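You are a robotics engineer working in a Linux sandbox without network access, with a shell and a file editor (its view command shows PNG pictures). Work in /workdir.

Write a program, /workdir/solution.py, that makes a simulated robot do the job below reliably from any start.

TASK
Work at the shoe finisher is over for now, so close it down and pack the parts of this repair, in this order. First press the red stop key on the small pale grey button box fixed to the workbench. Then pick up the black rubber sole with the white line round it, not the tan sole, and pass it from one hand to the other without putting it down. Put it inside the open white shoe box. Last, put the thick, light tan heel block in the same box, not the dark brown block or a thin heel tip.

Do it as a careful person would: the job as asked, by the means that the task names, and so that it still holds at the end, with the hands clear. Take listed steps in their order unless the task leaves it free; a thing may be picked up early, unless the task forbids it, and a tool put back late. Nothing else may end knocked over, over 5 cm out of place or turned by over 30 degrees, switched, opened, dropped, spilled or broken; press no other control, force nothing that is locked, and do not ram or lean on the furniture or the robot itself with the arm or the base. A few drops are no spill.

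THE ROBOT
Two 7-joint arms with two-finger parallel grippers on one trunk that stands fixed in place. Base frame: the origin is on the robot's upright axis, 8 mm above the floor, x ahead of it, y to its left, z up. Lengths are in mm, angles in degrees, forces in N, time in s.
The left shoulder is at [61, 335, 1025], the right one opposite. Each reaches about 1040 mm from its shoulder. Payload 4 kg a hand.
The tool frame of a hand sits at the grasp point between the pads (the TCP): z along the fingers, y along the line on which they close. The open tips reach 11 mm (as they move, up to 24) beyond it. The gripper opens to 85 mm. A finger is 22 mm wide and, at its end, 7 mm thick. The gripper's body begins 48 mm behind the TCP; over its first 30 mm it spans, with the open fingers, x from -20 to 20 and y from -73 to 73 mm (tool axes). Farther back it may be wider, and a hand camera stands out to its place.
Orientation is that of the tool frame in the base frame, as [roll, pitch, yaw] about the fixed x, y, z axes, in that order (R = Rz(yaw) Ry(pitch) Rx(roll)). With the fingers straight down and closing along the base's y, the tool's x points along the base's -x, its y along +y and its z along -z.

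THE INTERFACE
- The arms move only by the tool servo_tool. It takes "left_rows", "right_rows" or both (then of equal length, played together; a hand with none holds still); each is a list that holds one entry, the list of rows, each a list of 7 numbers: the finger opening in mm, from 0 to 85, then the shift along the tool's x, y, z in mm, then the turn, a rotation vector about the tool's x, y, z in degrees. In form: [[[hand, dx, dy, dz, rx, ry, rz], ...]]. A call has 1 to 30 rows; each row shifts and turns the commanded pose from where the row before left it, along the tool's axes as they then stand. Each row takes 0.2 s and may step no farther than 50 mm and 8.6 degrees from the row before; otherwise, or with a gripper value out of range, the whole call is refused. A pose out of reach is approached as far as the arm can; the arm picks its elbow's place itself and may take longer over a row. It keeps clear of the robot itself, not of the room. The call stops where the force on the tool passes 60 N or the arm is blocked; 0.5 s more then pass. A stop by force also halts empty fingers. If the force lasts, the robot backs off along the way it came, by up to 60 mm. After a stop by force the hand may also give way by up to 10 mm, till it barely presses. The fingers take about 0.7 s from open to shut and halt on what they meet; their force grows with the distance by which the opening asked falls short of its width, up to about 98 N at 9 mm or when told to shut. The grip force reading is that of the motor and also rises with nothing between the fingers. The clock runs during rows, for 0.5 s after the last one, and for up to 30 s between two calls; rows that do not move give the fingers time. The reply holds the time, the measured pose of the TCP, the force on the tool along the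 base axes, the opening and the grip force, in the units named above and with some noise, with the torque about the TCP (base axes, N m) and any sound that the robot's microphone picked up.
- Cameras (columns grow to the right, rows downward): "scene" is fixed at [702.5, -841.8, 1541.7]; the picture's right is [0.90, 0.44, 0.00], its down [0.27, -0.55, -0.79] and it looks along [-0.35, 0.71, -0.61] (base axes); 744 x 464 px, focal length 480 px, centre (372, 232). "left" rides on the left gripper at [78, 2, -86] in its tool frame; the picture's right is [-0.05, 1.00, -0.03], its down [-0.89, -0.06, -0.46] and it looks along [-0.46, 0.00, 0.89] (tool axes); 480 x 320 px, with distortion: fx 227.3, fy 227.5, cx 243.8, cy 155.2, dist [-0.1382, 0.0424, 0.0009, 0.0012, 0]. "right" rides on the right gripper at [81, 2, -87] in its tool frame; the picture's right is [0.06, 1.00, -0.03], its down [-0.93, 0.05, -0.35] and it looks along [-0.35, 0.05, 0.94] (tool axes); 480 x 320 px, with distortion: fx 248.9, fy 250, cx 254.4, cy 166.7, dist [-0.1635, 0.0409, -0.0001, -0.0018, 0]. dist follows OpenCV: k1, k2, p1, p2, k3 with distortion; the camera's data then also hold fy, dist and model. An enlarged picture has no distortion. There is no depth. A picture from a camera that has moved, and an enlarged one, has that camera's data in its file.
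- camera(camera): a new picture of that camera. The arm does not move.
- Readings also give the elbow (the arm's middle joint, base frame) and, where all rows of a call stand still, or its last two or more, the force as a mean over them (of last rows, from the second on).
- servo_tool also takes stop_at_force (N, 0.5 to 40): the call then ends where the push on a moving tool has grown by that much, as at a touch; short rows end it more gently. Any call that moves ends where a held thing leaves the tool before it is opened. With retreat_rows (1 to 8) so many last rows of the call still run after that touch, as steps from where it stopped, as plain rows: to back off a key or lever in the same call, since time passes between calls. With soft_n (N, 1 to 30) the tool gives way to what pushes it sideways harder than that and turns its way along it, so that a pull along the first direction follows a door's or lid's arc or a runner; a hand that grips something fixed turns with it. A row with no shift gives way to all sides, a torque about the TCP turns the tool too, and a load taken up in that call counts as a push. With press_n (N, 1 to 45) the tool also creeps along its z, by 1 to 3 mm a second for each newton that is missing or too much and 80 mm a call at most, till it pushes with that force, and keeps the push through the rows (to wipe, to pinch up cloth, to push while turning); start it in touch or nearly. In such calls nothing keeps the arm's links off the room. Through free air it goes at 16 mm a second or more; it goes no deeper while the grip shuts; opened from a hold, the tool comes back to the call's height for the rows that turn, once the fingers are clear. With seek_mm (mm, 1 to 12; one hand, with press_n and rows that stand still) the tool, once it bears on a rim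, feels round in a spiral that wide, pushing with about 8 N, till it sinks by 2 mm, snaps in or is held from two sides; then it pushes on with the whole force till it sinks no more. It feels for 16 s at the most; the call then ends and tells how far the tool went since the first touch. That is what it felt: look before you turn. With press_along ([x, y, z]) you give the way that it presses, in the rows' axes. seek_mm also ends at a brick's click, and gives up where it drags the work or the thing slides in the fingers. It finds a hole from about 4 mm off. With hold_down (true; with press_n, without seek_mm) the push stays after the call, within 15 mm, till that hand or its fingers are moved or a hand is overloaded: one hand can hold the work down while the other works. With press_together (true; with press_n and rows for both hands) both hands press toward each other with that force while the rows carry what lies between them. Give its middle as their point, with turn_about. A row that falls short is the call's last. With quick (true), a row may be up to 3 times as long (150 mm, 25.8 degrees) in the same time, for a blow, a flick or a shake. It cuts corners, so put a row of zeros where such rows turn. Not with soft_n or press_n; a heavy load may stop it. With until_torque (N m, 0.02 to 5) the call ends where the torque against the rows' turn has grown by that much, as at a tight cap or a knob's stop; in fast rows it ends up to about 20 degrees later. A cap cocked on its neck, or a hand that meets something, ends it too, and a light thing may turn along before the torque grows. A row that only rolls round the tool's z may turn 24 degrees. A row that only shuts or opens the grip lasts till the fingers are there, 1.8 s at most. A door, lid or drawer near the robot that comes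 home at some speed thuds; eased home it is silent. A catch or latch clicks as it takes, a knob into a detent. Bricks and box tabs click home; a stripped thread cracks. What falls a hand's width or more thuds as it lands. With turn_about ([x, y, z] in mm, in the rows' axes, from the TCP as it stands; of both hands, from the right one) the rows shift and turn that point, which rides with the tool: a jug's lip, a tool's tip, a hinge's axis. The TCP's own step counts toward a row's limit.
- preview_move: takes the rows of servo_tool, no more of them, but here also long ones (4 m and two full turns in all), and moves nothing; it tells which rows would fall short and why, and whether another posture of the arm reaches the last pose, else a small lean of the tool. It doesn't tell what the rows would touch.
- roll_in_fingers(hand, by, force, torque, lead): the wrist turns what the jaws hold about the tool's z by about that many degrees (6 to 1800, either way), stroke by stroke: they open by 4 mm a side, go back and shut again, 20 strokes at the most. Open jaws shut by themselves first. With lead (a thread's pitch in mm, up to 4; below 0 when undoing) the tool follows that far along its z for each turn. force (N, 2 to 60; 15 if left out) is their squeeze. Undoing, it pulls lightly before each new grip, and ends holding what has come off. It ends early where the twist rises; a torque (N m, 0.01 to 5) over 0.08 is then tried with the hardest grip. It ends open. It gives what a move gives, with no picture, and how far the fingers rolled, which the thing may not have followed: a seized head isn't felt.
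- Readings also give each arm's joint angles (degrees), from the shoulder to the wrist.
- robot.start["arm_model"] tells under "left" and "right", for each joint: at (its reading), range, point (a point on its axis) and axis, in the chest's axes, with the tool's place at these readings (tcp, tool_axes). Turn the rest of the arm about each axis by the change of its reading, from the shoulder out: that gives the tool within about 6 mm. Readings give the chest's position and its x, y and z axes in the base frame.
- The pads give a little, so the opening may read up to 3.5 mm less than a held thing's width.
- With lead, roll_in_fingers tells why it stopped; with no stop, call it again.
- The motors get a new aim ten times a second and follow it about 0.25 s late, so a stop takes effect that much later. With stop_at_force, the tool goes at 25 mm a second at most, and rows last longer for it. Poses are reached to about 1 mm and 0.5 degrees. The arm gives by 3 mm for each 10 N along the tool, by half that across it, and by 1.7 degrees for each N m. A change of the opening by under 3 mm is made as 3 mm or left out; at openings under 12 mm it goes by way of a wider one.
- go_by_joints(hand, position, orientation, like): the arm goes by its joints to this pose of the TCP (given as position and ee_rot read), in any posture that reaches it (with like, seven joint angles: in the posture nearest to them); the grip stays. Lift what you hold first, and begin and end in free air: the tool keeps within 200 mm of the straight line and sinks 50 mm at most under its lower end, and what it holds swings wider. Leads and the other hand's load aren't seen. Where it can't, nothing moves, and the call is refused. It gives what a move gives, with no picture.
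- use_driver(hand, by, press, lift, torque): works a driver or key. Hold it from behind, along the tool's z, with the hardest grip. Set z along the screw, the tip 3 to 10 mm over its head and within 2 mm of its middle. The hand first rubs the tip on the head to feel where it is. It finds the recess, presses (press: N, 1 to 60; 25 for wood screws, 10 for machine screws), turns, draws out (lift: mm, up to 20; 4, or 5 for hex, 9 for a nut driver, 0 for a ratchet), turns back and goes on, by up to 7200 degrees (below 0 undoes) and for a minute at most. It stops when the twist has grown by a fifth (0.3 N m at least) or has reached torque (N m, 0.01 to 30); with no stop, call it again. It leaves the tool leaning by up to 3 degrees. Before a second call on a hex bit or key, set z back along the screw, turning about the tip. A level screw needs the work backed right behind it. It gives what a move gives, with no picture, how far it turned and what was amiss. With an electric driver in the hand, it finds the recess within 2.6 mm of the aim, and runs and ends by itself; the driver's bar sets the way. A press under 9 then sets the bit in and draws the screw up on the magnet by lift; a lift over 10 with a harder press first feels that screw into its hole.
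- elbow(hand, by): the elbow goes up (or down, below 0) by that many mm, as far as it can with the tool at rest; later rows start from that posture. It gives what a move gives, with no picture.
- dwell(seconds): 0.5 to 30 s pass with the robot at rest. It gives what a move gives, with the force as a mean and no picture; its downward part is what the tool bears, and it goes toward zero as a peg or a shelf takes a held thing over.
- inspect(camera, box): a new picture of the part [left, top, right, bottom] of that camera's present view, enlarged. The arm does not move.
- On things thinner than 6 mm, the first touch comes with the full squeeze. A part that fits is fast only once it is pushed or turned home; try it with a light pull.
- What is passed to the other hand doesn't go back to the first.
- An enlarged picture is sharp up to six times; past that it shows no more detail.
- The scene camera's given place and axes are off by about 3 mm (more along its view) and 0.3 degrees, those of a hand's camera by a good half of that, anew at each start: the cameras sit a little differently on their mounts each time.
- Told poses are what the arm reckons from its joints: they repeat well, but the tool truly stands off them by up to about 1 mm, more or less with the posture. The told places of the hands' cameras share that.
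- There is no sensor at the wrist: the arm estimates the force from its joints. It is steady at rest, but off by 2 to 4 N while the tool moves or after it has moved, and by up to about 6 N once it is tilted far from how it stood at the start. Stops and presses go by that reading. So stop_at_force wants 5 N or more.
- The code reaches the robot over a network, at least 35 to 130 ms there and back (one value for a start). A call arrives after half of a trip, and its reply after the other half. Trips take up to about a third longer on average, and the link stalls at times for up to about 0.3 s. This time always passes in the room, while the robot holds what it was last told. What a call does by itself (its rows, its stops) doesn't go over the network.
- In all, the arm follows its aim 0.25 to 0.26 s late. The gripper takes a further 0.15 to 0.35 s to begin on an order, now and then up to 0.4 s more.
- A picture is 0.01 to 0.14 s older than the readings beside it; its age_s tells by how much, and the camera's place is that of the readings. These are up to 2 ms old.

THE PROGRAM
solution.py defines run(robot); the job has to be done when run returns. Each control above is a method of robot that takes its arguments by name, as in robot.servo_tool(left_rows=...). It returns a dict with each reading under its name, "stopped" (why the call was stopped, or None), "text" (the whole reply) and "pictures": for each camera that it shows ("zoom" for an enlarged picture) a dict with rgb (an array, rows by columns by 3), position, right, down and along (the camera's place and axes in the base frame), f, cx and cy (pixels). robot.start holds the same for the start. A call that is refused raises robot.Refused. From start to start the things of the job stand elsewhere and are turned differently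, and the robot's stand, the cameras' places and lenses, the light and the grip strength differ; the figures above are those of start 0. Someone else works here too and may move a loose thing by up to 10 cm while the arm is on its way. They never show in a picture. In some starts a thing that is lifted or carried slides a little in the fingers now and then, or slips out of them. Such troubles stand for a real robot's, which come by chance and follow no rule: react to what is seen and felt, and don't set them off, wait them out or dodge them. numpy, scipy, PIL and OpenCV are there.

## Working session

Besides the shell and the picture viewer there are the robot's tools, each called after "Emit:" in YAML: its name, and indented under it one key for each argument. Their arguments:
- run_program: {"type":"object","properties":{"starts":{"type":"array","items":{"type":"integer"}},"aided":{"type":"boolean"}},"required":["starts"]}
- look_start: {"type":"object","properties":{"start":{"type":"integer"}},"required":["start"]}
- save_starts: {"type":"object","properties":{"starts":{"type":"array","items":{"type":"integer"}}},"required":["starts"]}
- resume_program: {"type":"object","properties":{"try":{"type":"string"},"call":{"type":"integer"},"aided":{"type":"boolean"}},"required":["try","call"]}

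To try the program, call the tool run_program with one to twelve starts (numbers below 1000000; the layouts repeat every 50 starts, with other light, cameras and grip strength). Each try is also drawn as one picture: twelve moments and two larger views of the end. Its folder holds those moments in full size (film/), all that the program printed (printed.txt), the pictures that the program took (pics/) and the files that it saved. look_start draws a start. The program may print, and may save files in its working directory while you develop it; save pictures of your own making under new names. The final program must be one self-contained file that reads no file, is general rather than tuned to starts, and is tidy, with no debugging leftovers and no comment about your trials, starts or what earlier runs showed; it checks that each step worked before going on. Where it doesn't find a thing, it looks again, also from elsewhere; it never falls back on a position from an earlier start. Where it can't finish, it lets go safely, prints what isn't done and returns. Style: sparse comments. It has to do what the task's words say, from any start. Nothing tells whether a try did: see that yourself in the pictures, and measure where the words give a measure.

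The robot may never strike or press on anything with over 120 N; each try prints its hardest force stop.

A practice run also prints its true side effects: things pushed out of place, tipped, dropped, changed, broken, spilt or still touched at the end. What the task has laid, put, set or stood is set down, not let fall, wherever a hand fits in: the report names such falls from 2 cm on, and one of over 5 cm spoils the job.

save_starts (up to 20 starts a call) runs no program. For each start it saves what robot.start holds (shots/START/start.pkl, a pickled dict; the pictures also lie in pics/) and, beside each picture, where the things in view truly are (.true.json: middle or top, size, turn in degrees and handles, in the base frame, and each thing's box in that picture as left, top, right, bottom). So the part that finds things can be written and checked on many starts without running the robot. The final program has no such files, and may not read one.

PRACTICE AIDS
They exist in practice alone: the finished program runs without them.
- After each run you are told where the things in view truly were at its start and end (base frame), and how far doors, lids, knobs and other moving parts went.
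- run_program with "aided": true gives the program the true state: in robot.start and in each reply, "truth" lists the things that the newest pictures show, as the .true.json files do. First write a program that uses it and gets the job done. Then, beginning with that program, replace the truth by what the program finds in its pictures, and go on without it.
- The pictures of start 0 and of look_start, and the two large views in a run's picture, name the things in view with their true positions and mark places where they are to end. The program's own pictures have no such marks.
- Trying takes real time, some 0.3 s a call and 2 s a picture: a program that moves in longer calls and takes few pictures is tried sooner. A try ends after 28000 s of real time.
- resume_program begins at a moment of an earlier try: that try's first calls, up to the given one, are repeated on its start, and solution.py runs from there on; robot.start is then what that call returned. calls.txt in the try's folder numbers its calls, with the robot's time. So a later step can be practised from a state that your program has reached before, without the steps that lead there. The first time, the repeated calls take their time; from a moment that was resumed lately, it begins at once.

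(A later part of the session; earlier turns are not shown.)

```bash
cd /workdir && wc dev/main.py && sed -n 1,420p dev/main.py
```

```text
  905  4969 43388 dev/main.py
"""Stop the finisher, then pack the black sole (passed between the hands) and the heel block."""
from dataclasses import dataclass, replace
from functools import partial
from itertools import product

import cv2
import numpy as np
from scipy.interpolate import splev, splprep
from scipy.optimize import least_squares
from scipy.spatial.transform import Rotation

UP = np.array([0.0, 0.0, 1.0])
SIDE = {'left': 1, 'right': -1}
OTHER = {'left': 'right', 'right': 'left'}
OPEN = 85
STILL = [0] * 6
SIDEWAYS_POSTURE = [-19, 56, -32, 111, -82, 65, 70]
WORK_AREA = np.array([[250.0, -520.0], [900.0, 720.0]])
LOOK_HEIGHT = 1100
LOOKOUTS = [(520, 330, 0), (540, -100, 0), (620, 150, 10), (620, -230, 10), (600, 500, 10), (440, -280, 0),
            (440, 120, 0), (720, 60, 30), (700, -200, 30)]

SOLE_THICKNESS = 4.5
SOLE_MARGIN = 5.7
SOLE_WAIST = -23.5
SOLE_SKEW = -1.5
SOLE_LINE = [(141, 0), (136, 18.5), (122, 34.5), (104, 45.5), (80, 48), (55, 48.5), (34, 43), (10, 33.5),
             (-18, 26), (-45, 30), (-70, 34.5), (-95, 36.5), (-115, 32), (-130, 21), (-136, 6), (-135, -6),
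             (-128, -20), (-114, -28.5), (-95, -32.5), (-70, -32), (-45, -32), (-18, -33), (10, -40),
             (35, -45), (57, -47), (80, -42), (103, -33.5), (120, -23.5), (134, -12)]
BLOCK_SIZE = np.array([66.0, 70.0, 24.0])
BOX_INSIDE = np.array([306.0, 186.0, 116.0])
BOX_WALL = 3.0
BOX_FLOOR = 4.0
BUTTON_BOX_SIZE = (80.0, 125.0)
KEY_HEIGHT = 54.0
KEY_SIZE = 23.0
KEY_SPACING = 54.0


# ---------------------------------------------------------------- geometry

def unit(v):
    return v / np.linalg.norm(v, axis=-1, keepdims=True)


def wrap(degrees):
    return (degrees + 180) % 360 - 180


def bearing(v):
    return np.degrees(np.arctan2(v[1], v[0]))


def turn(x=0.0, y=0.0, z=0.0):
    return Rotation.from_rotvec([x, y, z], degrees=True).as_matrix()


def downward(heading, lean=0.0):
    """Fingers down, the camera's side towards heading, the tips leaning that way too."""
    return turn(z=heading) @ turn(x=180) @ turn(y=lean)


def sideways(hand):
    """Fingers level and pointing at the other arm's side, the camera ahead."""
    return turn(x=-90 * SIDE[hand]) @ downward(0)


def at_height(point, z):
    return np.array([point[0], point[1], z])


def plane_grid(area, z, cell):
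    x, y = np.meshgrid(np.arange(area[0][0], area[1][0], cell), np.arange(area[0][1], area[1][1], cell))
    return np.stack([x, y, np.full(x.shape, z)], -1)


def around(point, radius):
    return np.array([point[:2] - radius, point[:2] + radius])


def tip_reach(gap):
    return np.interp(gap, [0, 40, 66, 77, 85], [24, 22.5, 18, 14.5, 11])


def finger_boxes(gap):
    for side in (-1, 1):
        yield (-13, 13), (side * (gap / 2 - 3), side * (gap / 2 + 11)), (-35, tip_reach(gap) + 3)
        yield (-20, 20), (side * (gap / 2 - 8), side * 75), (-70, -22)


HAND_PARTS = [((-11, 11), (-50, 50), (-25, 11)), ((-20, 20), (-73, 73), (-78, -25)), ((-45, 45), (-45, 45), (-320, -78)),
              ((40, 105), (-45, 45), (-135, -68)), ((-70, -35), (-30, 30), (-125, -72))]
HAND_POINTS = np.array([point for part in HAND_PARTS for point in product(*(np.linspace(*span, 9) for span in part))])


@dataclass
class Pose:
    """Where a flat outline lies, and how much of it was seen and borne out."""
    centre: np.ndarray
    axes: np.ndarray
    scale: float = 1.0
    seen: float = 0.0
    support: float = 0.0

    def at(self, local):
        return self.centre + self.scale * np.asarray(local, float) @ self.axes.T

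    def local(self, points):
        return (points - self.centre) @ self.axes

    def distance(self, other, radius):
        """How far a point within radius of the centre may lie, on the level, from its place in the other pose."""
        return np.linalg.norm((self.centre - other.centre)[:2]) + radius * np.radians(abs(wrap(self.yaw - other.yaw)))

    @property
    def yaw(self):
        return bearing(self.axes[:, 0])


class Outline:
    """A closed flat curve; tone weighs the log colours so that they are higher inside it."""

    def __init__(self, corners, tone, contrast, cell, smooth=False, grow=0.0, line=False):
        corners = np.array([*corners, corners[0]], float)
        spline = splprep(corners.T, s=0, k=3 if smooth else 1, per=smooth)[0]
        along = (np.arange(96) + 0.5) / 96
        flat = np.zeros(len(along))
        self.normals = np.cross(unit(np.column_stack([*splev(along, spline, der=1), flat])), UP)
        self.points = np.column_stack([*splev(along, spline), flat]) + grow * self.normals
        self.radius = np.linalg.norm(self.points, axis=1).max()
        self.tone, self.contrast, self.cell, self.line = np.float32(tone), contrast, cell, line


ARC = np.radians(np.arange(0, 181, 6))
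SOLE_LINED = Outline(SOLE_LINE, [-0.33] * 3, 0.12, 4, smooth=True, line=True)
SOLE_EDGE = Outline(SOLE_LINE, [-0.6, -0.4, 0], 0.25, 4, smooth=True, grow=SOLE_MARGIN)
BLOCK_TOP = Outline([(-33, -35), (33, -35), *zip(33 * np.cos(ARC), 40 * np.sin(ARC) - 5)], [0.8, 0.2, 0], 0.05, 2)
BOX_RIM = Outline(np.array([(-1, -1), (1, -1), (1, 1), (-1, 1)]) * BOX_INSIDE[:2] / 2, [0, 0, -1], 0.08, 4)


# ---------------------------------------------------------------- vision

class View:
    def __init__(self, picture, correction=0.0):
        self.rgb = np.asarray(picture['rgb'], np.float32)
        self.log = np.log(cv2.GaussianBlur(self.rgb, (0, 0), 0.6) + 15)
        self.origin = np.array(picture['position'], float) + correction
        self.axes = np.array([picture['right'], picture['down'], picture['along']], float)
        self.focal = np.array([picture['f'], picture.get('fy') or picture['f']], float)
        self.middle = np.array([picture['cx'], picture['cy']]) - 0.5
        self.dist = np.zeros(5) if picture.get('dist') is None else np.array(picture['dist'], float)
        self.free = np.ones(self.rgb.shape[:2], np.uint8)

    def project(self, points):
        x, y, z = np.moveaxis((points - self.origin) @ self.axes.T, -1, 0)
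        x, y = x / np.maximum(z, 1), y / np.maximum(z, 1)
        k1, k2, p1, p2, k3 = self.dist
        r = np.minimum(x * x + y * y, 2.5)
        gain = 1 + r * (k1 + r * (k2 + r * k3)) + 2 * np.clip(p1 * y + p2 * x, -0.02, 0.02)
        return np.stack([x * gain + p2 * r, y * gain + p1 * r], -1) * self.focal + self.middle

    def hide(self, corners):
        if np.min((corners - self.origin) @ self.axes[2]) > 10:
            cv2.fillConvexPoly(self.free, cv2.convexHull(self.project(corners).astype(np.int32)), 0)

    def sample(self, points):
        """Log colours at a 2-D array of places, and which of them are in sight."""
        pixels = np.clip(self.project(points), -9, 9000).astype(np.float32)
        colours = cv2.remap(self.log, pixels, None, cv2.INTER_LINEAR, borderMode=cv2.BORDER_REPLICATE)
        return colours, cv2.remap(self.free, pixels, None, cv2.INTER_NEAREST) > 0

    def colours(self, points):
        colours, seen = self.sample(points[None])
        return colours[seen]


def bench_height(pairs):
    """The level at which the grain agrees best within each pair of views."""
    def agreement(z):
        grid, total = plane_grid(WORK_AREA, z, 3), 0.0
        for pair in pairs:
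            grains = []
            for view in pair:
                colours, seen = view.sample(grid)
                grain = colours[..., 0] - cv2.GaussianBlur(colours[..., 0], (0, 0), 3)
                grains.append(np.tanh(grain / 0.02) * seen)
            total += np.sum(grains[0] * grains[1])
        return total

    rough = max(np.arange(640, 860, 4.0), key=agreement)
    return max(rough + np.arange(-3, 3.1, 0.5), key=agreement)


def rough_poses(view, outline, z, area, scales=(1.0,), flip=0, count=4):
    """Level poses at which the picture's gradients run most like the outline's normals."""
    cell = outline.cell
    pad = int(outline.radius * max(scales) / cell) + 2
    colours, seen = view.sample(plane_grid(area + [[-pad * cell], [pad * cell]], z, cell / 2))
    tone = cv2.pyrDown(cv2.erode(colours @ outline.tone, np.ones((5, 5))))
    seen = cv2.erode(seen.astype(np.uint8), np.ones((7, 7)))[::2, ::2]
    slope = np.stack([cv2.Sobel(tone, -1, 1, 0), cv2.Sobel(tone, -1, 0, 1)], -1) / 4
    slope *= (seen / (np.linalg.norm(slope, axis=-1) + outline.contrast))[..., None]
    left, top, width, height = cv2.boundingRect(seen[pad:-pad, pad:-pad])
    if not width:
        return []
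    slope = cv2.GaussianBlur(slope, (0, 0), 0.8)[top:top + height + 2 * pad, left:left + width + 2 * pad]
    trials = [Pose(np.zeros(3), turn(z=yaw) @ turn(x=flip), scale) for scale in scales
              for yaw in np.arange(0, 180 if outline is BOX_RIM else 360, 150 * cell / outline.radius)]
    best, which = np.full((height, width), -np.inf, np.float32), np.zeros((height, width), int)
    for index, trial in enumerate(trials):
        x, y = np.rint(trial.at(outline.points - cell * outline.normals) / cell + pad).astype(int).T[:2]
        template = np.zeros((2 * pad + 1, 2 * pad + 1, 2), np.float32)
        np.add.at(template, (y, x), -(outline.normals @ trial.axes.T)[:, :2])
        score = cv2.matchTemplate(slope, template, cv2.TM_CCORR)
        which[score > best] = index
        best = np.maximum(best, score)
    poses = []
    for _ in range(count):
        x, y = cv2.minMaxLoc(best)[3]
        centre = np.append(area[0] + cell * np.array([left + x, top + y]), z)
        poses.append(replace(trials[which[y, x]], centre=centre, support=best[y, x] / 96))
        cv2.circle(best, (x, y), pad // 4, -1e9, -1)
    return poses


def edge_planes(view, outline, pose, reach):
    """Edge points near the outline, the sight plane through each, and how many places were in sight."""
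    points, normals = pose.at(outline.points), outline.normals @ pose.axes.T
    half = 6 if outline.line else 4
    offsets = np.arange(-2 * reach - half, 2 * reach + half + 1) / 2
    colours, seen = view.sample(points[:, None] + normals[:, None] * offsets[:, None])
    tone, seen, offsets = colours @ outline.tone, seen.all(1), offsets[half:-half]
    inner, middle, outer = tone[:, :-2 * half], tone[:, half:-half], tone[:, 2 * half:]
    response = np.minimum(inner, outer) - middle if outline.line else inner - outer
    response = cv2.blur(response, (5, 1))
    pick = np.argmax(response * (1 - 0.3 * (offsets / reach) ** 2), 1)
    keep = seen & (response[np.arange(len(pick)), pick] > outline.contrast)
    found = (points + normals * offsets[pick, None])[keep]
    planes = unit(np.cross(found - view.origin, np.cross(normals[keep], pose.axes[:, 2])))
    return outline.points[keep], found, planes, seen.sum()


def fit_outline(views, outline, guess, slack, reaches=(10, 6, 4, 4)):
    """slack: how freely the pose may shift (x, y, z), turn (x, y, z) and scale, in its own axes."""
    def varied(x):
        d = x * slack
        return Pose(guess.centre + guess.axes @ d[:3], guess.axes @ turn(*d[3:6]), guess.scale + d[6])

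    def misses(x):
        return np.sum((varied(x).at(model) - found) * planes, 1)

    x = np.zeros(7)
    for reach in reaches:
        edges = [edge_planes(view, outline, varied(x), reach) for view in views]
        model, found, planes = (np.concatenate([edge[i] for edge in edges]) for i in range(3))
        if len(found) < 15:
            return replace(guess, seen=0.0, support=0.0)
        for spread in (reach, reach / 2, reach / 4):
            miss = misses(x)
            weight = 0.3 / (1 + (miss / spread) ** 2)
            slope = np.column_stack([(misses(x + 0.01 * e) - miss) / 0.01 for e in np.eye(7)]) * weight[:, None]
            x = x - np.linalg.solve(slope.T @ slope + np.eye(7), slope.T @ (weight * miss) + x)
    in_sight = sum(edge[3] for edge in edges)
    return replace(varied(x), seen=in_sight / len(views) / len(outline.points),
                   support=np.sum(np.abs(misses(x)) < 1 + outline.cell / 4) / in_sight)


def likeliest(poses):
    return max(poses, key=lambda pose: pose.support ** 2 * pose.seen, default=None)


def interior(view, outline, pose):
    return view.colours(pose.at(np.concatenate([outline.points * k for k in (0.3, 0.5, 0.7)])))


def find_sole(views, z, area=WORK_AREA, flips=(0,)):
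    """The black sole lying on a surface at height z; a flip of 180 is the plain underside up."""
    found = []
    slack = np.array([10, 10, 1.5, 0, 0, 5, 0.01])
    for view, flip in product(views, flips):
        outline = SOLE_EDGE if flip else SOLE_LINED
        for guess in rough_poses(view, outline, z + SOLE_THICKNESS, area, flip=flip, count=6):
            pose = fit_outline([view], outline, guess, slack, reaches=(12, 8, 4, 4))
            if not flip and 0.2 < pose.support < 0.8:
                pose = likeliest([pose, fit_outline([view], SOLE_EDGE, pose, slack, reaches=(4, 4))])
            if pose.seen < 0.4 or pose.support < 0.65:
                continue
            inside = np.median(interior(view, SOLE_EDGE, pose), 0)
            outside = np.percentile(view.colours(pose.at(SOLE_EDGE.points + 4 * SOLE_EDGE.normals)), 70, 0)
            if inside[0] < outside[0] - 0.4 and inside[0] - inside[2] < 0.4:
                found.append(pose)
    return likeliest(found)


def find_block(views, z, area=WORK_AREA):
    """The smooth, light tan D shape whose top, in all views that show it, is a block's height above z."""
    found = []
    for view in views:
        for guess in rough_poses(view, BLOCK_TOP, z + BLOCK_SIZE[2], area):
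            pose = fit_outline([view], BLOCK_TOP, guess, np.array([10, 10, 2, 0, 0, 15, 0.03]))
            if pose.seen < 0.6 or pose.support < 0.7:
                continue
            colours = interior(view, BLOCK_TOP, pose)
            red = colours[:, 0]
            speckle = np.median(np.abs(red[6:] - 2 * red[3:-3] + red[:-6]))
            smooth = speckle < max(0.024, 8 / np.linalg.norm(pose.centre - view.origin))
            if not smooth or np.median(red - colours[:, 2]) < 0.25:
                continue
            witnesses = [v for v in views if len(v.colours(pose.at(BLOCK_TOP.points))) > 55]
            solid = fit_outline(witnesses, BLOCK_TOP, pose, np.array([20, 20, 20, 0, 0, 15, 0.02]), (14, 8, 4, 4))
            if solid.centre[2] - z > BLOCK_SIZE[2] / 2:
                found.append(pose)
    return likeliest(found)


def find_box(views, z):
    """The inner edge of the white rim; the box's height grows with its scale."""
    found = []
    for view in views:
        for guess in rough_poses(view, BOX_RIM, z + BOX_INSIDE[2], WORK_AREA, np.arange(0.86, 1.15, 0.04)):
            sight = guess.centre - view.origin
            stretch = (view.origin[2] - z) / (BOX_INSIDE[2] * guess.scale - sight[2])
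            guess = Pose(view.origin + stretch * sight, guess.axes, stretch * guess.scale)
            pose = fit_outline(views, BOX_RIM, guess, np.array([20, 20, 4, 0, 0, 5, 0.05]))
            if pose.seen * len(views) > 0.75 and pose.support > 0.8:
                found.append(pose)
    return likeliest(found)


def find_keys(view, z, area=WORK_AREA):
    """Where a red and a green key side by side on pale grey appear in the plane at height z."""
    colours, seen = view.sample(plane_grid(area, z, 1))
    redness = cv2.GaussianBlur(colours[..., 0] - colours[..., 1], (0, 0), 1)
    spots = {1: [], -1: []}
    for sign in spots:
        lift = cv2.morphologyEx(sign * redness, cv2.MORPH_TOPHAT, np.ones((41, 41))) * seen
        lift = cv2.morphologyEx(lift, cv2.MORPH_CLOSE, np.ones((7, 7)))
        marked = (lift > 0.12) & (lift > 0.45 * cv2.dilate(lift, np.ones((13, 13))))
        for contour in cv2.findContours(marked.astype(np.uint8), cv2.RETR_LIST, cv2.CHAIN_APPROX_SIMPLE)[0]:
            middle, size, _ = cv2.minAreaRect(contour)
            if 0.7 * KEY_SIZE < min(size) and max(size) < 1.5 * KEY_SIZE:
                spots[sign].append((np.array(middle), cv2.getRectSubPix(lift, (15, 15), middle).mean()))
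    pairs = []
    for (red, red_lift), (green, green_lift) in product(spots[1], spots[-1]):
        between = cv2.getRectSubPix(colours, (9, 9), tuple((red + green) / 2)).mean((0, 1))
        pale = between[2] > np.median(colours[seen][:, 2]) + 0.2 and np.ptp(between) < 0.5
        if pale and abs(np.linalg.norm(red - green) - KEY_SPACING) < 10:
            pairs.append((min(red_lift, green_lift), np.column_stack([[red, green] + area[0], [z, z]])))
    return max(pairs, key=lambda pair: pair[0])[1] if pairs else None


def triangulate_keys(sightings):
    """Both keys' places and the camera's offset in the tool frame, from (view, tool axes, keys) triples."""
    def misses(x):
        offset = np.append(x[6:], 0)
        rays = [np.cross(x[:6].reshape(2, 3) - view.origin - axes @ offset, unit(keys - view.origin))
                for view, axes, keys in sightings]
        return np.append(rays, 0.2 * x[6:])

    x = least_squares(misses, np.append(sightings[-1][2], [0, 0]), loss='soft_l1').x
    return x[:6].reshape(2, 3), np.append(x[6:], 0)


# ---------------------------------------------------------------- the arms

class Trouble(Exception):
    """A step did not work out."""


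class Arms:
    def __init__(self, robot):
        self.robot = robot
        self.state = dict(robot.start)
        self.opening = dict.fromkeys(SIDE, OPEN)
        self.camera_offset = dict.fromkeys(SIDE, np.zeros(3))
        model = robot.start['arm_model']
        chain = {hand: np.array([*model[hand]['point'][1::2], model[hand]['tcp']]) for hand in SIDE}
        self.shoulder = {hand: chain[hand][0] + robot.start['chest position'] for hand in SIDE}
        self.upper_arm, self.forearm, self.hand_length = np.linalg.norm(np.diff(chain['left'], axis=0), axis=1)
        self.reach = self.upper_arm + self.forearm - 12

    def call(self, control, **arguments):
        reply = getattr(self.robot, control)(**arguments)
        self.state.update(reply)
        return reply

    def pose(self, hand):
        axes = Rotation.from_euler('xyz', self.state[hand + '_ee_rot'], degrees=True).as_matrix()
        return np.array(self.state[hand + '_position'], float), axes

    def gap(self, hand):
        return self.state[hand + '_finger_gap']

    def holds(self, hand):
        return self.gap(hand) > self.opening[hand] + 3

    def look(self, camera):
        """A picture with the hands blanked out."""
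        picture = self.robot.camera(camera=camera)['pictures'][camera]
        view = View(picture, self.pose(camera)[1] @ self.camera_offset[camera] if camera in SIDE else 0)
        for hand in SIDE:
            position, axes = self.pose(hand)
            for part in finger_boxes(self.gap(hand)) if hand == camera else HAND_PARTS:
                view.hide(position + np.array(list(product(*part))) @ axes.T)
        return view

    def to_wrist(self, hand, position, axes):
        return position - self.hand_length * axes[:, 2] - self.shoulder[hand]

    def spare_reach(self, hand, position, axes):
        return self.reach - np.linalg.norm(self.to_wrist(hand, position, axes))

    def drawn_in(self, hand, position, axes):
        """The position, brought level towards the shoulder as far as the arm's reach demands."""
        arm = self.to_wrist(hand, position, axes)
        excess = np.linalg.norm(arm[:2]) - np.sqrt(self.reach ** 2 - arm[2] ** 2)
        return position - max(excess, 0) * unit(arm * [1, 1, 0])

    def elbow_up_posture(self, hand, position, axes):
```

```bash
cd /workdir && sed -n 420,900p dev/main.py
```

```text
    def elbow_up_posture(self, hand, position, axes):
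        arm, upper, fore = self.to_wrist(hand, position, axes), self.upper_arm, self.forearm
        bend = np.arccos(np.clip((arm @ arm - upper ** 2 - fore ** 2) / (2 * upper * fore), -1, 1))
        lift = np.arccos(unit(arm)[2]) - np.arctan2(fore * np.sin(bend), upper + fore * np.cos(bend))
        lift, bend = np.degrees([lift, bend])
        roll = np.clip(wrap(bearing(axes[:, 0]) - bearing(arm)), -140, 140)
        return [-SIDE[hand] * bearing(arm), lift, 0, bend, 0, 180 - lift - bend, -SIDE[hand] * roll]

    def play(self, hand, rows, **options):
        for first in range(0, len(rows), 30):
            part = [[float(value) for value in (self.opening[hand], *row)] for row in rows[first:first + 30]]
            reply = self.call('servo_tool', **{hand + '_rows': [part]}, **options)
            if reply['stopped']:
                break
        return reply

    def glide(self, hand, goal, goal_axes, step, **options):
        """Goes in a straight line, step mm a row; returns why it was stopped, if it was."""
        for _ in range(3):
            position, axes = self.pose(hand)
            spin = Rotation.from_matrix(axes.T @ goal_axes).as_rotvec(degrees=True)
            count = int(max(np.linalg.norm(goal - position) / step, np.linalg.norm(spin) / 8)) + 1
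            rows = [[*(goal - position) @ axes @ turn(*spin * i / count) / count, *spin / count] for i in range(count)]
            stopped = self.play(hand, rows, **options)['stopped']
            if not (stopped and 'left the tool' in stopped and self.holds(hand)):
                break
        return stopped

    def move(self, hand, position, axes, step=35):
        stopped = self.glide(hand, position, axes, step)
        if stopped:
            raise Trouble(stopped)

    def move_exactly(self, hand, position, axes, step=35):
        self.move(hand, position, axes, step)
        if np.linalg.norm(self.pose(hand)[0] - position) > 0.6:
            self.move(hand, position, axes)

    def feel(self, hand, position, axes, step=2, force=6):
        """Moves slowly; tells whether something stopped the hand."""
        return bool(self.glide(hand, position, axes, step, stop_at_force=force))

    def swing(self, hand, position, axes, posture=None):
        position = self.drawn_in(hand, np.array(position, float), axes)
        posture = posture or self.elbow_up_posture(hand, position, axes)
        try:
            reply = self.call('go_by_joints', hand=hand, position=position.tolist(), like=[float(q) for q in posture],
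                              orientation=Rotation.from_matrix(axes).as_euler('xyz', degrees=True).tolist())
        except self.robot.Refused:
            self.move(hand, position, axes)
        else:
            if reply['stopped']:
                raise Trouble(reply['stopped'])
        if np.linalg.norm(self.pose(hand)[0] - position) > 20:
            raise Trouble(f'the {hand} hand cannot get to {position.round()}')

    def fingers(self, hand, *openings):
        for opening in openings:
            self.opening[hand] = opening
            self.play(hand, [STILL])


# ---------------------------------------------------------------- the job

def clearance(position, axes, rim, size):
    """The open hand's least distance from the walls of an upright box, on the side where its fingers are."""
    points = rim.local(position + np.vstack([np.zeros(3), HAND_POINTS]) @ axes.T)
    outside = np.max(np.abs(points[:, :2]) - np.asarray(size[:2]) * rim.scale / 2, 1) - BOX_WALL / 2
    return np.maximum(outside * np.sign(outside[0]) - BOX_WALL / 2, points[:, 2]).min()


def sole_section(along):
    """The width that a finger pad meets at this place along the sole, and the middle of it."""
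    across = SOLE_EDGE.points[np.abs(SOLE_EDGE.points[:, 0] - along) < 14, 1]
    return np.ptp(across), np.array([along, (across.min() + across.max()) / 2, 0])


class Job:
    def __init__(self, robot):
        self.arms = Arms(robot)
        self.setbacks = (Trouble, robot.Refused)
        self.views = []
        self.bench = self.box = self.button_box = self.giver = self.taker = None
        self.taken_from = self.free_spot = None
        self.passed = False
        self.blocked_grips = []

    # Getting about

    def rise(self, hand, height=200, step=30):
        position, axes = self.arms.pose(hand)
        if self.bench is not None and position[2] < self.bench + height - 20:
            self.arms.move(hand, self.arms.drawn_in(hand, at_height(position, self.bench + height), axes), axes, step)

    def park(self, hand):
        position, axes = self.arms.pose(hand)
        place = np.array([380, 400 * SIDE[hand], LOOK_HEIGHT])
        if axes[2, 2] > -0.3:
            self.arms.move(hand, position - 110 * axes[:, 2], axes, 20)
        if np.linalg.norm(position - place) > 30:
            self.travel(hand, place, downward(0))

    def travel(self, hand, position, axes, posture=None):
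        self.rise(hand)
        self.arms.swing(hand, position, axes, posture)

    def check_hold(self, hand, name):
        if not self.arms.holds(hand):
            raise Trouble(f'the {name} is not in the {hand} hand')

    def let_go(self):
        """Puts whatever is held back where it was taken from and brings both hands clear."""
        arms = self.arms
        hands = sorted(SIDE, key=arms.holds)
        for hand in hands:
            if arms.holds(hand) and not arms.holds(OTHER[hand]) and self.taken_from:
                position, axes = self.taken_from
                self.travel(hand, position + 240 * UP, axes)
                arms.move(hand, arms.drawn_in(hand, position + 160 * UP, axes), axes, 15)
                arms.feel(hand, position, axes, step=4, force=8)
            arms.fingers(hand, OPEN)
            self.park(hand)

    def attempt(self, step, tries):
        for left in reversed(range(tries)):
            try:
                return step()
            except self.setbacks as setback:
                if not left:
                    raise
                print('trying again:', setback)
                self.views = []
                self.let_go()

    # Finding things

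    def survey(self):
        pairs = []
        for hand in SIDE:
            near, far = (np.array([x, 50 + 250 * SIDE[hand], LOOK_HEIGHT]) for x in (470, 620))
            self.travel(hand, near, downward(0))
            first = self.arms.look(hand)
            self.arms.move_exactly(hand, far, downward(0))
            pairs.append((first, self.arms.look(hand)))
            self.park(hand)
        self.views = [view for pair in pairs for view in pair]
        self.bench = bench_height(pairs)

    def search(self, name, find):
        found = find(self.views)
        for x, y, lean in LOOKOUTS:
            if found is not None:
                return found
            hand = 'left' if y > 0 else 'right'
            self.park(OTHER[hand])
            self.travel(hand, [x, y, LOOK_HEIGHT], downward(0, lean))
            found = find([self.arms.look(hand)])
        if found is None:
            found = find([self.arms.look('scene')])
        if found is None:
            raise Trouble(f'the {name} is nowhere to be seen')
        return found

    def nearer_hand(self, point):
        return min(SIDE, key=lambda hand: np.linalg.norm(point - self.arms.shoulder[hand]))

    def in_box(self, points, margin=0):
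        return bool(np.all(np.abs(self.box.local(points)[..., :2]) < BOX_INSIDE[:2] * self.box.scale / 2 + margin))

    def surface(self, point):
        return self.bench + BOX_FLOOR * self.in_box(point)

    def home_in(self, hand, thing, grasp, find, heights):
        """Comes down over a thing by stages, looking at each, and starts afresh if it has been moved."""
        self.park(OTHER[hand])
        for _ in range(6):
            for stage, height in enumerate(heights):
                position, axes = grasp(thing)
                position = position + height * UP + self.dodge(position, axes)
                if stage:
                    self.arms.move_exactly(hand, position, axes, 25)
                else:
                    self.travel(hand, position, axes)
                seen = find([self.arms.look(hand)], self.surface(thing.centre), around(thing.centre, 130))
                if seen is None and not stage:
                    raise Trouble('it is no longer where it was seen')
                before, thing = thing, seen or thing
                if seen is None or thing.distance(before, 40) > (6 if stage else 16):
                    break
            else:
                position, axes = grasp(thing)
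                dodge = self.dodge(position, axes)
                if dodge.any():
                    self.arms.move(hand, position + heights[-1] * UP - 3 * unit(dodge), axes, 3)
                    self.box.centre = self.box.centre - dodge
                return thing, position, axes
        raise Trouble('it does not keep still')

    def check_place(self, hand, thing, outline):
        now = fit_outline([self.arms.look(hand)], outline, thing, np.array([10, 10, 2, 0, 0, 5, 0]))
        if now.support < 0.5 or now.distance(thing, 40) > 8:
            raise Trouble('it does not lie between the fingers')

    def dodge(self, position, axes):
        """The sidestep that takes the open hand down past the shoe box's rim."""
        for shift, side in product(range(0, 32, 2), (1, -1)):
            if clearance(position + shift * side * axes[:, 1], axes, self.box, BOX_INSIDE) > 4:
                return shift * side * axes[:, 1]
        raise Trouble('it lies too close to the wall of the shoe box')

    # The stop key

    def press_stop(self):
        arms = self.arms
        level = self.bench + KEY_HEIGHT
        red, green = self.search('button box', lambda views: next(
            (keys for keys in (find_keys(view, level) for view in views) if keys is not None), None))
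        hand = self.nearer_hand(red)
        self.park(OTHER[hand])
        sightings = []
        for (x, y, z), heading in (((-30, 90, 170), 0), ((-70, 20, 150), 90), ((-40, 0, 130), 0)):
            go = arms.move_exactly if sightings else self.travel
            go(hand, red + [x, -SIDE[hand] * y, z], downward(-SIDE[hand] * heading))
            view = arms.look(hand)
            keys = find_keys(view, level, around(red, 150))
            if keys is not None:
                sightings.append((view, arms.pose(hand)[1], keys))
        if len(sightings) < 2:
            raise Trouble('the keys do not show from close by')
        (red, green), offset = triangulate_keys(sightings)
        arms.camera_offset[hand] = arms.camera_offset[hand] + offset
        heading = wrap(2 * (bearing(green - red) - 90)) / 2
        self.button_box = Pose((red + green) / 2 + turn(z=heading) @ [8, 0, 3], turn(z=heading))

        # Leaning, the shut fingertips meet the key with one edge and can follow it into its housing.
        axes = downward(heading, 20)
        touch = red + 3 * UP - axes @ [-11, 0, tip_reach(0)]
        arms.opening[hand] = 0
        arms.move(hand, touch + 40 * UP, axes, 20)
        arms.move_exactly(hand, touch + 8 * UP, axes, 12)
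        clicked = False
        for force in (3, 12, 22, 32, 43):
            reply = arms.play(hand, [STILL] * 6, press_n=force, press_along=(-UP @ axes).tolist(), hold_down=True)
            if clicked:
                break
            clicked = 'click' in str(reply.get('heard'))
        arms.move(hand, touch + 100 * UP, axes, 20)
        arms.fingers(hand, OPEN)
        arms.move(hand, red + [-130, -SIDE[hand] * 80, 200], downward(0))
        if not clicked:
            raise Trouble('the stop key did not click')

    # The shoe box

    def locate_box(self):
        self.box = self.search('shoe box', lambda views: find_box(views, self.bench))
        self.taker = self.taker or self.nearer_hand(self.box.centre)
        self.giver = OTHER[self.taker]

    def box_heading(self):
        """Along the box, towards the giving hand's side."""
        return self.box.yaw + 180 * (self.box.axes[1, 0] * SIDE[self.giver] < 0)

    def box_spot(self, ahead, z):
        return at_height(self.box.centre + ahead * downward(self.box_heading())[:, 0], z)

    def watch_box(self):
        post = np.array([450, self.box.centre[1] + 290 * SIDE[self.giver], self.bench + 380])
        self.travel(self.giver, post, downward(90 * SIDE[self.giver], -28))

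    def box_moved(self, view):
        """Checks the box's place, and takes up the new one if it has changed."""
        box = self.box
        fits = [fit_outline([view], BOX_RIM, guess, np.array([20, 20, 2, 0, 0, 5, 0]))
                for guess in [box, *rough_poses(view, BOX_RIM, box.centre[2], around(box.centre, 130), [box.scale])]]
        now = likeliest(fit for fit in fits if abs(fit.axes[:, 0] @ box.axes[:, 0]) > 0.7 and fit.seen > 0.5
                        and fit.support > max(0.8, fits[0].support + 0.1))
        if now is None or np.linalg.norm(now.centre - box.centre) < 12:
            return False
        self.box = now
        return True

    def lower_into_box(self, name, way_down):
        """way_down() gives the poses from above the box to just short of the thing's resting place."""
        arms, hand = self.arms, self.taker
        for _ in range(4):
            way = way_down()
            self.rise(hand, way[0][0][2] - self.bench, 15)
            self.travel(hand, *way[0])
            self.check_hold(hand, name)
            self.watch_box()
            if self.box_moved(arms.look(self.giver)):
                continue
            self.check_hold(hand, name)
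            position, axes = way[-1]
            if not any(arms.feel(hand, *pose, step=5, force=8) for pose in way[1:]):
                arms.feel(hand, position - 30 * UP, axes)
            self.check_hold(hand, name)
            if not self.box_moved(arms.look(self.giver)) and arms.pose(hand)[0][2] < position[2] + 15:
                arms.fingers(hand, OPEN)
                self.rise(hand)
                self.park(self.giver)
                return
        raise Trouble(f'the {name} does not go down into the box')

    def look_into_box(self):
        self.park(self.giver)
        self.travel(self.taker, self.box_spot(50, self.bench + 330), downward(self.box_heading()))
        view = self.arms.look(self.taker)
        self.box_moved(view)
        return view

    # The sole

    def sole_grasp(self, sole):
        position = at_height(sole.at(sole_section(SOLE_WAIST)[1]), self.surface(sole.centre) + tip_reach(OPEN))
        return position, downward(bearing((sole.axes @ turn(z=SOLE_SKEW))[:, 0]))

    def pick_sole(self, hand, sole):
        """Grips the waist by its edges and lifts it; returns the sole's pose in the tool frame."""
        arms = self.arms
        find = partial(find_sole, flips=(0, 180))
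        sole, position, axes = self.home_in(hand, sole, self.sole_grasp, find, (180, 65, 25))
        arms.move_exactly(hand, position + 12 * UP, axes)
        if not arms.feel(hand, position - 12 * UP, axes):
            raise Trouble('the fingertips did not find the bench')
        position[2] = arms.pose(hand)[0][2] + 3
        arms.move(hand, position, axes)
        self.check_place(hand, sole, SOLE_LINED if sole.axes[2, 2] > 0 else SOLE_EDGE)
        # The tips advance as they shut; small steps keep them on the bench without riding over the sole.
        arms.fingers(hand, 78, 74, 71, 67, 62)
        self.taken_from = position, axes
        self.check_hold(hand, 'sole')
        self.rise(hand, 240, 15)
        self.check_hold(hand, 'sole')
        centre = at_height((sole.centre - position) @ axes, tip_reach(arms.gap(hand)) - SOLE_THICKNESS)
        return Pose(centre, axes.T @ sole.axes, sole.scale)

    def sole_in_hand(self, hand, held):
        position, axes = self.arms.pose(hand)
        guess = Pose(position + axes @ held.centre, axes @ held.axes, held.scale)
        outline = SOLE_LINED if held.axes[2, 2] < 0 else SOLE_EDGE
        view = self.arms.look(hand)
        sole = fit_outline([view], outline, guess, np.array([8, 2, 2, 2, 10, 5, 0]), (12, 8, 6, 4, 3))
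        return sole if sole.support > 0.6 else guess

    def hand_over(self, held):
        """The hands meet face to face, the sole on edge between them; returns where along it the taker holds."""
        arms, giver, taker = self.arms, self.giver, self.taker
        meeting = np.array([480, 50 * SIDE[giver], self.bench + 250])
        self.travel(giver, meeting, sideways(giver), SIDEWAYS_POSTURE)
        self.check_hold(giver, 'sole')
        self.travel(taker, meeting + [-28, 170 * SIDE[taker], 0], sideways(taker), SIDEWAYS_POSTURE)
        for _ in range(3):
            self.check_hold(giver, 'sole')
            sole = self.sole_in_hand(giver, held)
            taken, _, depth = sole.local(arms.pose(giver)[0] - 100 * arms.pose(giver)[1][:, 2])
            taken = sole.local(arms.pose(giver)[0])[0]
            along = min((min(taken - 28, SOLE_WAIST), max(taken + 28, SOLE_WAIST)), key=lambda s: sole_section(s)[0])
            axes = sole.axes @ turn(x=180 * (depth < 0))
            position = sole.at(sole_section(along)[1]) - axes[:, 2]
            arms.move(taker, position - 60 * axes[:, 2], axes)
            arms.move_exactly(taker, position - 24 * axes[:, 2], axes, 15)
            arms.feel(taker, position, axes, step=3)
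            if np.linalg.norm(arms.pose(taker)[0] - position) < 6:
                arms.fingers(taker, 80, 76, 72, 65)
                if arms.holds(taker):
                    self.check_hold(giver, 'sole')
                    arms.fingers(giver, OPEN)
                    position, axes = arms.pose(giver)
                    arms.move(giver, position - 130 * axes[:, 2], axes, 20)
                    self.check_hold(taker, 'sole')
                    return along
                arms.fingers(taker, OPEN)
            arms.move(taker, position - 100 * axes[:, 2], axes, 15)
        raise Trouble('the other hand does not get hold of the sole')

    def sole_way_down(self, along):
        """The drooping toe goes in first, then the heel clears the rim, then the toe gets room to lie flat."""
        rim, half = self.box.centre[2], BOX_INSIDE[0] * self.box.scale / 2
        toe_in, heel_in, flat = min(10, half - 141), max(10, 171 - half), min(10, half - 146)
        stages = [(toe_in, rim + 165, 0), (toe_in, rim + 75, 0), (heel_in, rim + 35, -8), (heel_in, rim - 10, -8),
                  (flat, self.bench + 45, 0), (flat, self.bench + 30, 0)]
        return [(self.box_spot(ahead + along, z), downward(self.box_heading(), lean)) for ahead, z, lean in stages]

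    def sole_is_packed(self, view):
        sole = find_sole([view], self.bench + BOX_FLOOR, around(self.box.centre, 80), (0, 180))
        return sole is not None and self.in_box(sole.at(SOLE_LINED.points), 15)

    def pack_sole(self):
        if self.box is None or not self.views:
            self.locate_box()
        flips = (0, 180) if self.taken_from else (0,)
        sole = self.search('black sole', lambda views: find_sole(views, self.bench, flips=flips))
        if self.free_spot is None:
            self.free_spot = sole.at([60, 0, 0])
        if self.passed and self.arms.spare_reach(self.taker, *self.sole_grasp(sole)) > 0:
            self.pick_sole(self.taker, sole)
            along = SOLE_WAIST
        else:
            along = self.hand_over(self.pick_sole(self.giver, sole))
            self.passed = True
        self.lower_into_box('sole', lambda: self.sole_way_down(along))
        if not self.sole_is_packed(self.look_into_box()):
            raise Trouble('the sole does not lie in the box')

    # The heel block

    def block_grasp(self, block, angle, lean):
        """angle: the hand's heading against the block's; at 90 and 270 the pads meet its parallel sides."""
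        axes = downward(block.yaw + angle, lean)
        lowest_edge = axes @ [-11, 0, tip_reach(BLOCK_SIZE[0])]
        base = self.surface(block.centre) + SOLE_THICKNESS * self.in_box(block.centre)
        return at_height(block.at([0, -6 if angle % 180 else 0, 0]) - 8 * axes[:, 2], base + 4 - lowest_edge[2]), axes

    def best_grip(self, hand, block):
        costs = {}
        for angle, lean in product((0, 90, 180, 270), (0, 10, 20, 28, 35)):
            position, axes = self.block_grasp(block, angle, lean)
            room = min(clearance(position, axes, self.box, BOX_INSIDE),
                       clearance(position, axes, self.button_box, BUTTON_BOX_SIZE))
            roll = abs(wrap(block.yaw + angle - bearing(self.arms.to_wrist(hand, position, axes))))
            if self.arms.spare_reach(hand, position + 70 * UP, axes) > 5 and room > 4 and roll < 150:
                costs[angle, lean] = (lean + roll / 12 + 20 * (angle % 180 == 0) + 2 * max(20 - room, 0)
                                      + 60 * self.blocked_grips.count(angle % 180))
        return min(costs, key=costs.get, default=None)

    def pick_block(self, hand, block, angle, lean):
        """Grips and lifts the block; returns the tool's height above the block's underside."""
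        arms = self.arms

        def grasp(seen):
            position, axes = self.block_grasp(seen, angle, lean)
            if (arms.spare_reach(hand, position + 70 * UP, axes) < -5
                    or clearance(position, axes, self.button_box, BUTTON_BOX_SIZE) < 0):
                raise Trouble('the heel block needs another grip')
            return position, axes

        block, position, axes = self.home_in(hand, block, grasp, find_block, (175, 70, 45))
        arms.feel(hand, position, axes, step=4, force=7)
        self.check_place(hand, block, BLOCK_TOP)
        if arms.pose(hand)[0][2] > position[2] + 7:
            self.blocked_grips.append(angle % 180)
            raise Trouble('something beside the heel block is in the way')
        arms.fingers(hand, 74, 56)
        self.taken_from = position, axes
        self.check_hold(hand, 'heel block')
        self.rise(hand, 220, 20)
        self.check_hold(hand, 'heel block')
        return position[2] - self.surface(block.centre)

    def pack_block(self):
        block = self.search('heel block', lambda views: find_block(views, self.bench))
        grip = self.best_grip(self.taker, block)
        if grip:
            height = self.pick_block(self.taker, block, *grip)
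            rest = self.bench + BOX_FLOOR + SOLE_THICKNESS + height
            self.lower_into_box('heel block', lambda: [(self.box_spot(40, z), downward(self.box_heading(), grip[1]))
                                                       for z in (self.box.centre[2] + 95, rest + 12)])
        elif not self.in_box(block.centre):
            grip = self.best_grip(self.giver, block)
            if grip:
                self.pick_block(self.giver, block, *grip)
                self.taken_from = at_height(self.free_spot, self.taken_from[0][2]), self.taken_from[1]
            raise Trouble(f'the heel block is out of reach of the {self.taker} hand')
        view = self.look_into_box()
        block = find_block([view], self.bench + BOX_FLOOR + SOLE_THICKNESS, around(self.box.centre, 170))
        if block is None or not self.in_box(block.centre):
            raise Trouble('the heel block does not lie in the box')


def run(robot):
    job = Job(robot)
    steps = [('look over the bench', job.survey, 2), ('press the red stop key', job.press_stop, 3),
             ('pass the black sole between the hands and put it in the box', job.pack_sole, 8),
             ('put the heel block in the box', job.pack_block, 8)]
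    try:
        while steps:
            job.attempt(*steps[0][1:])
            print('done:', steps.pop(0)[0])
    except job.setbacks as setback:
```

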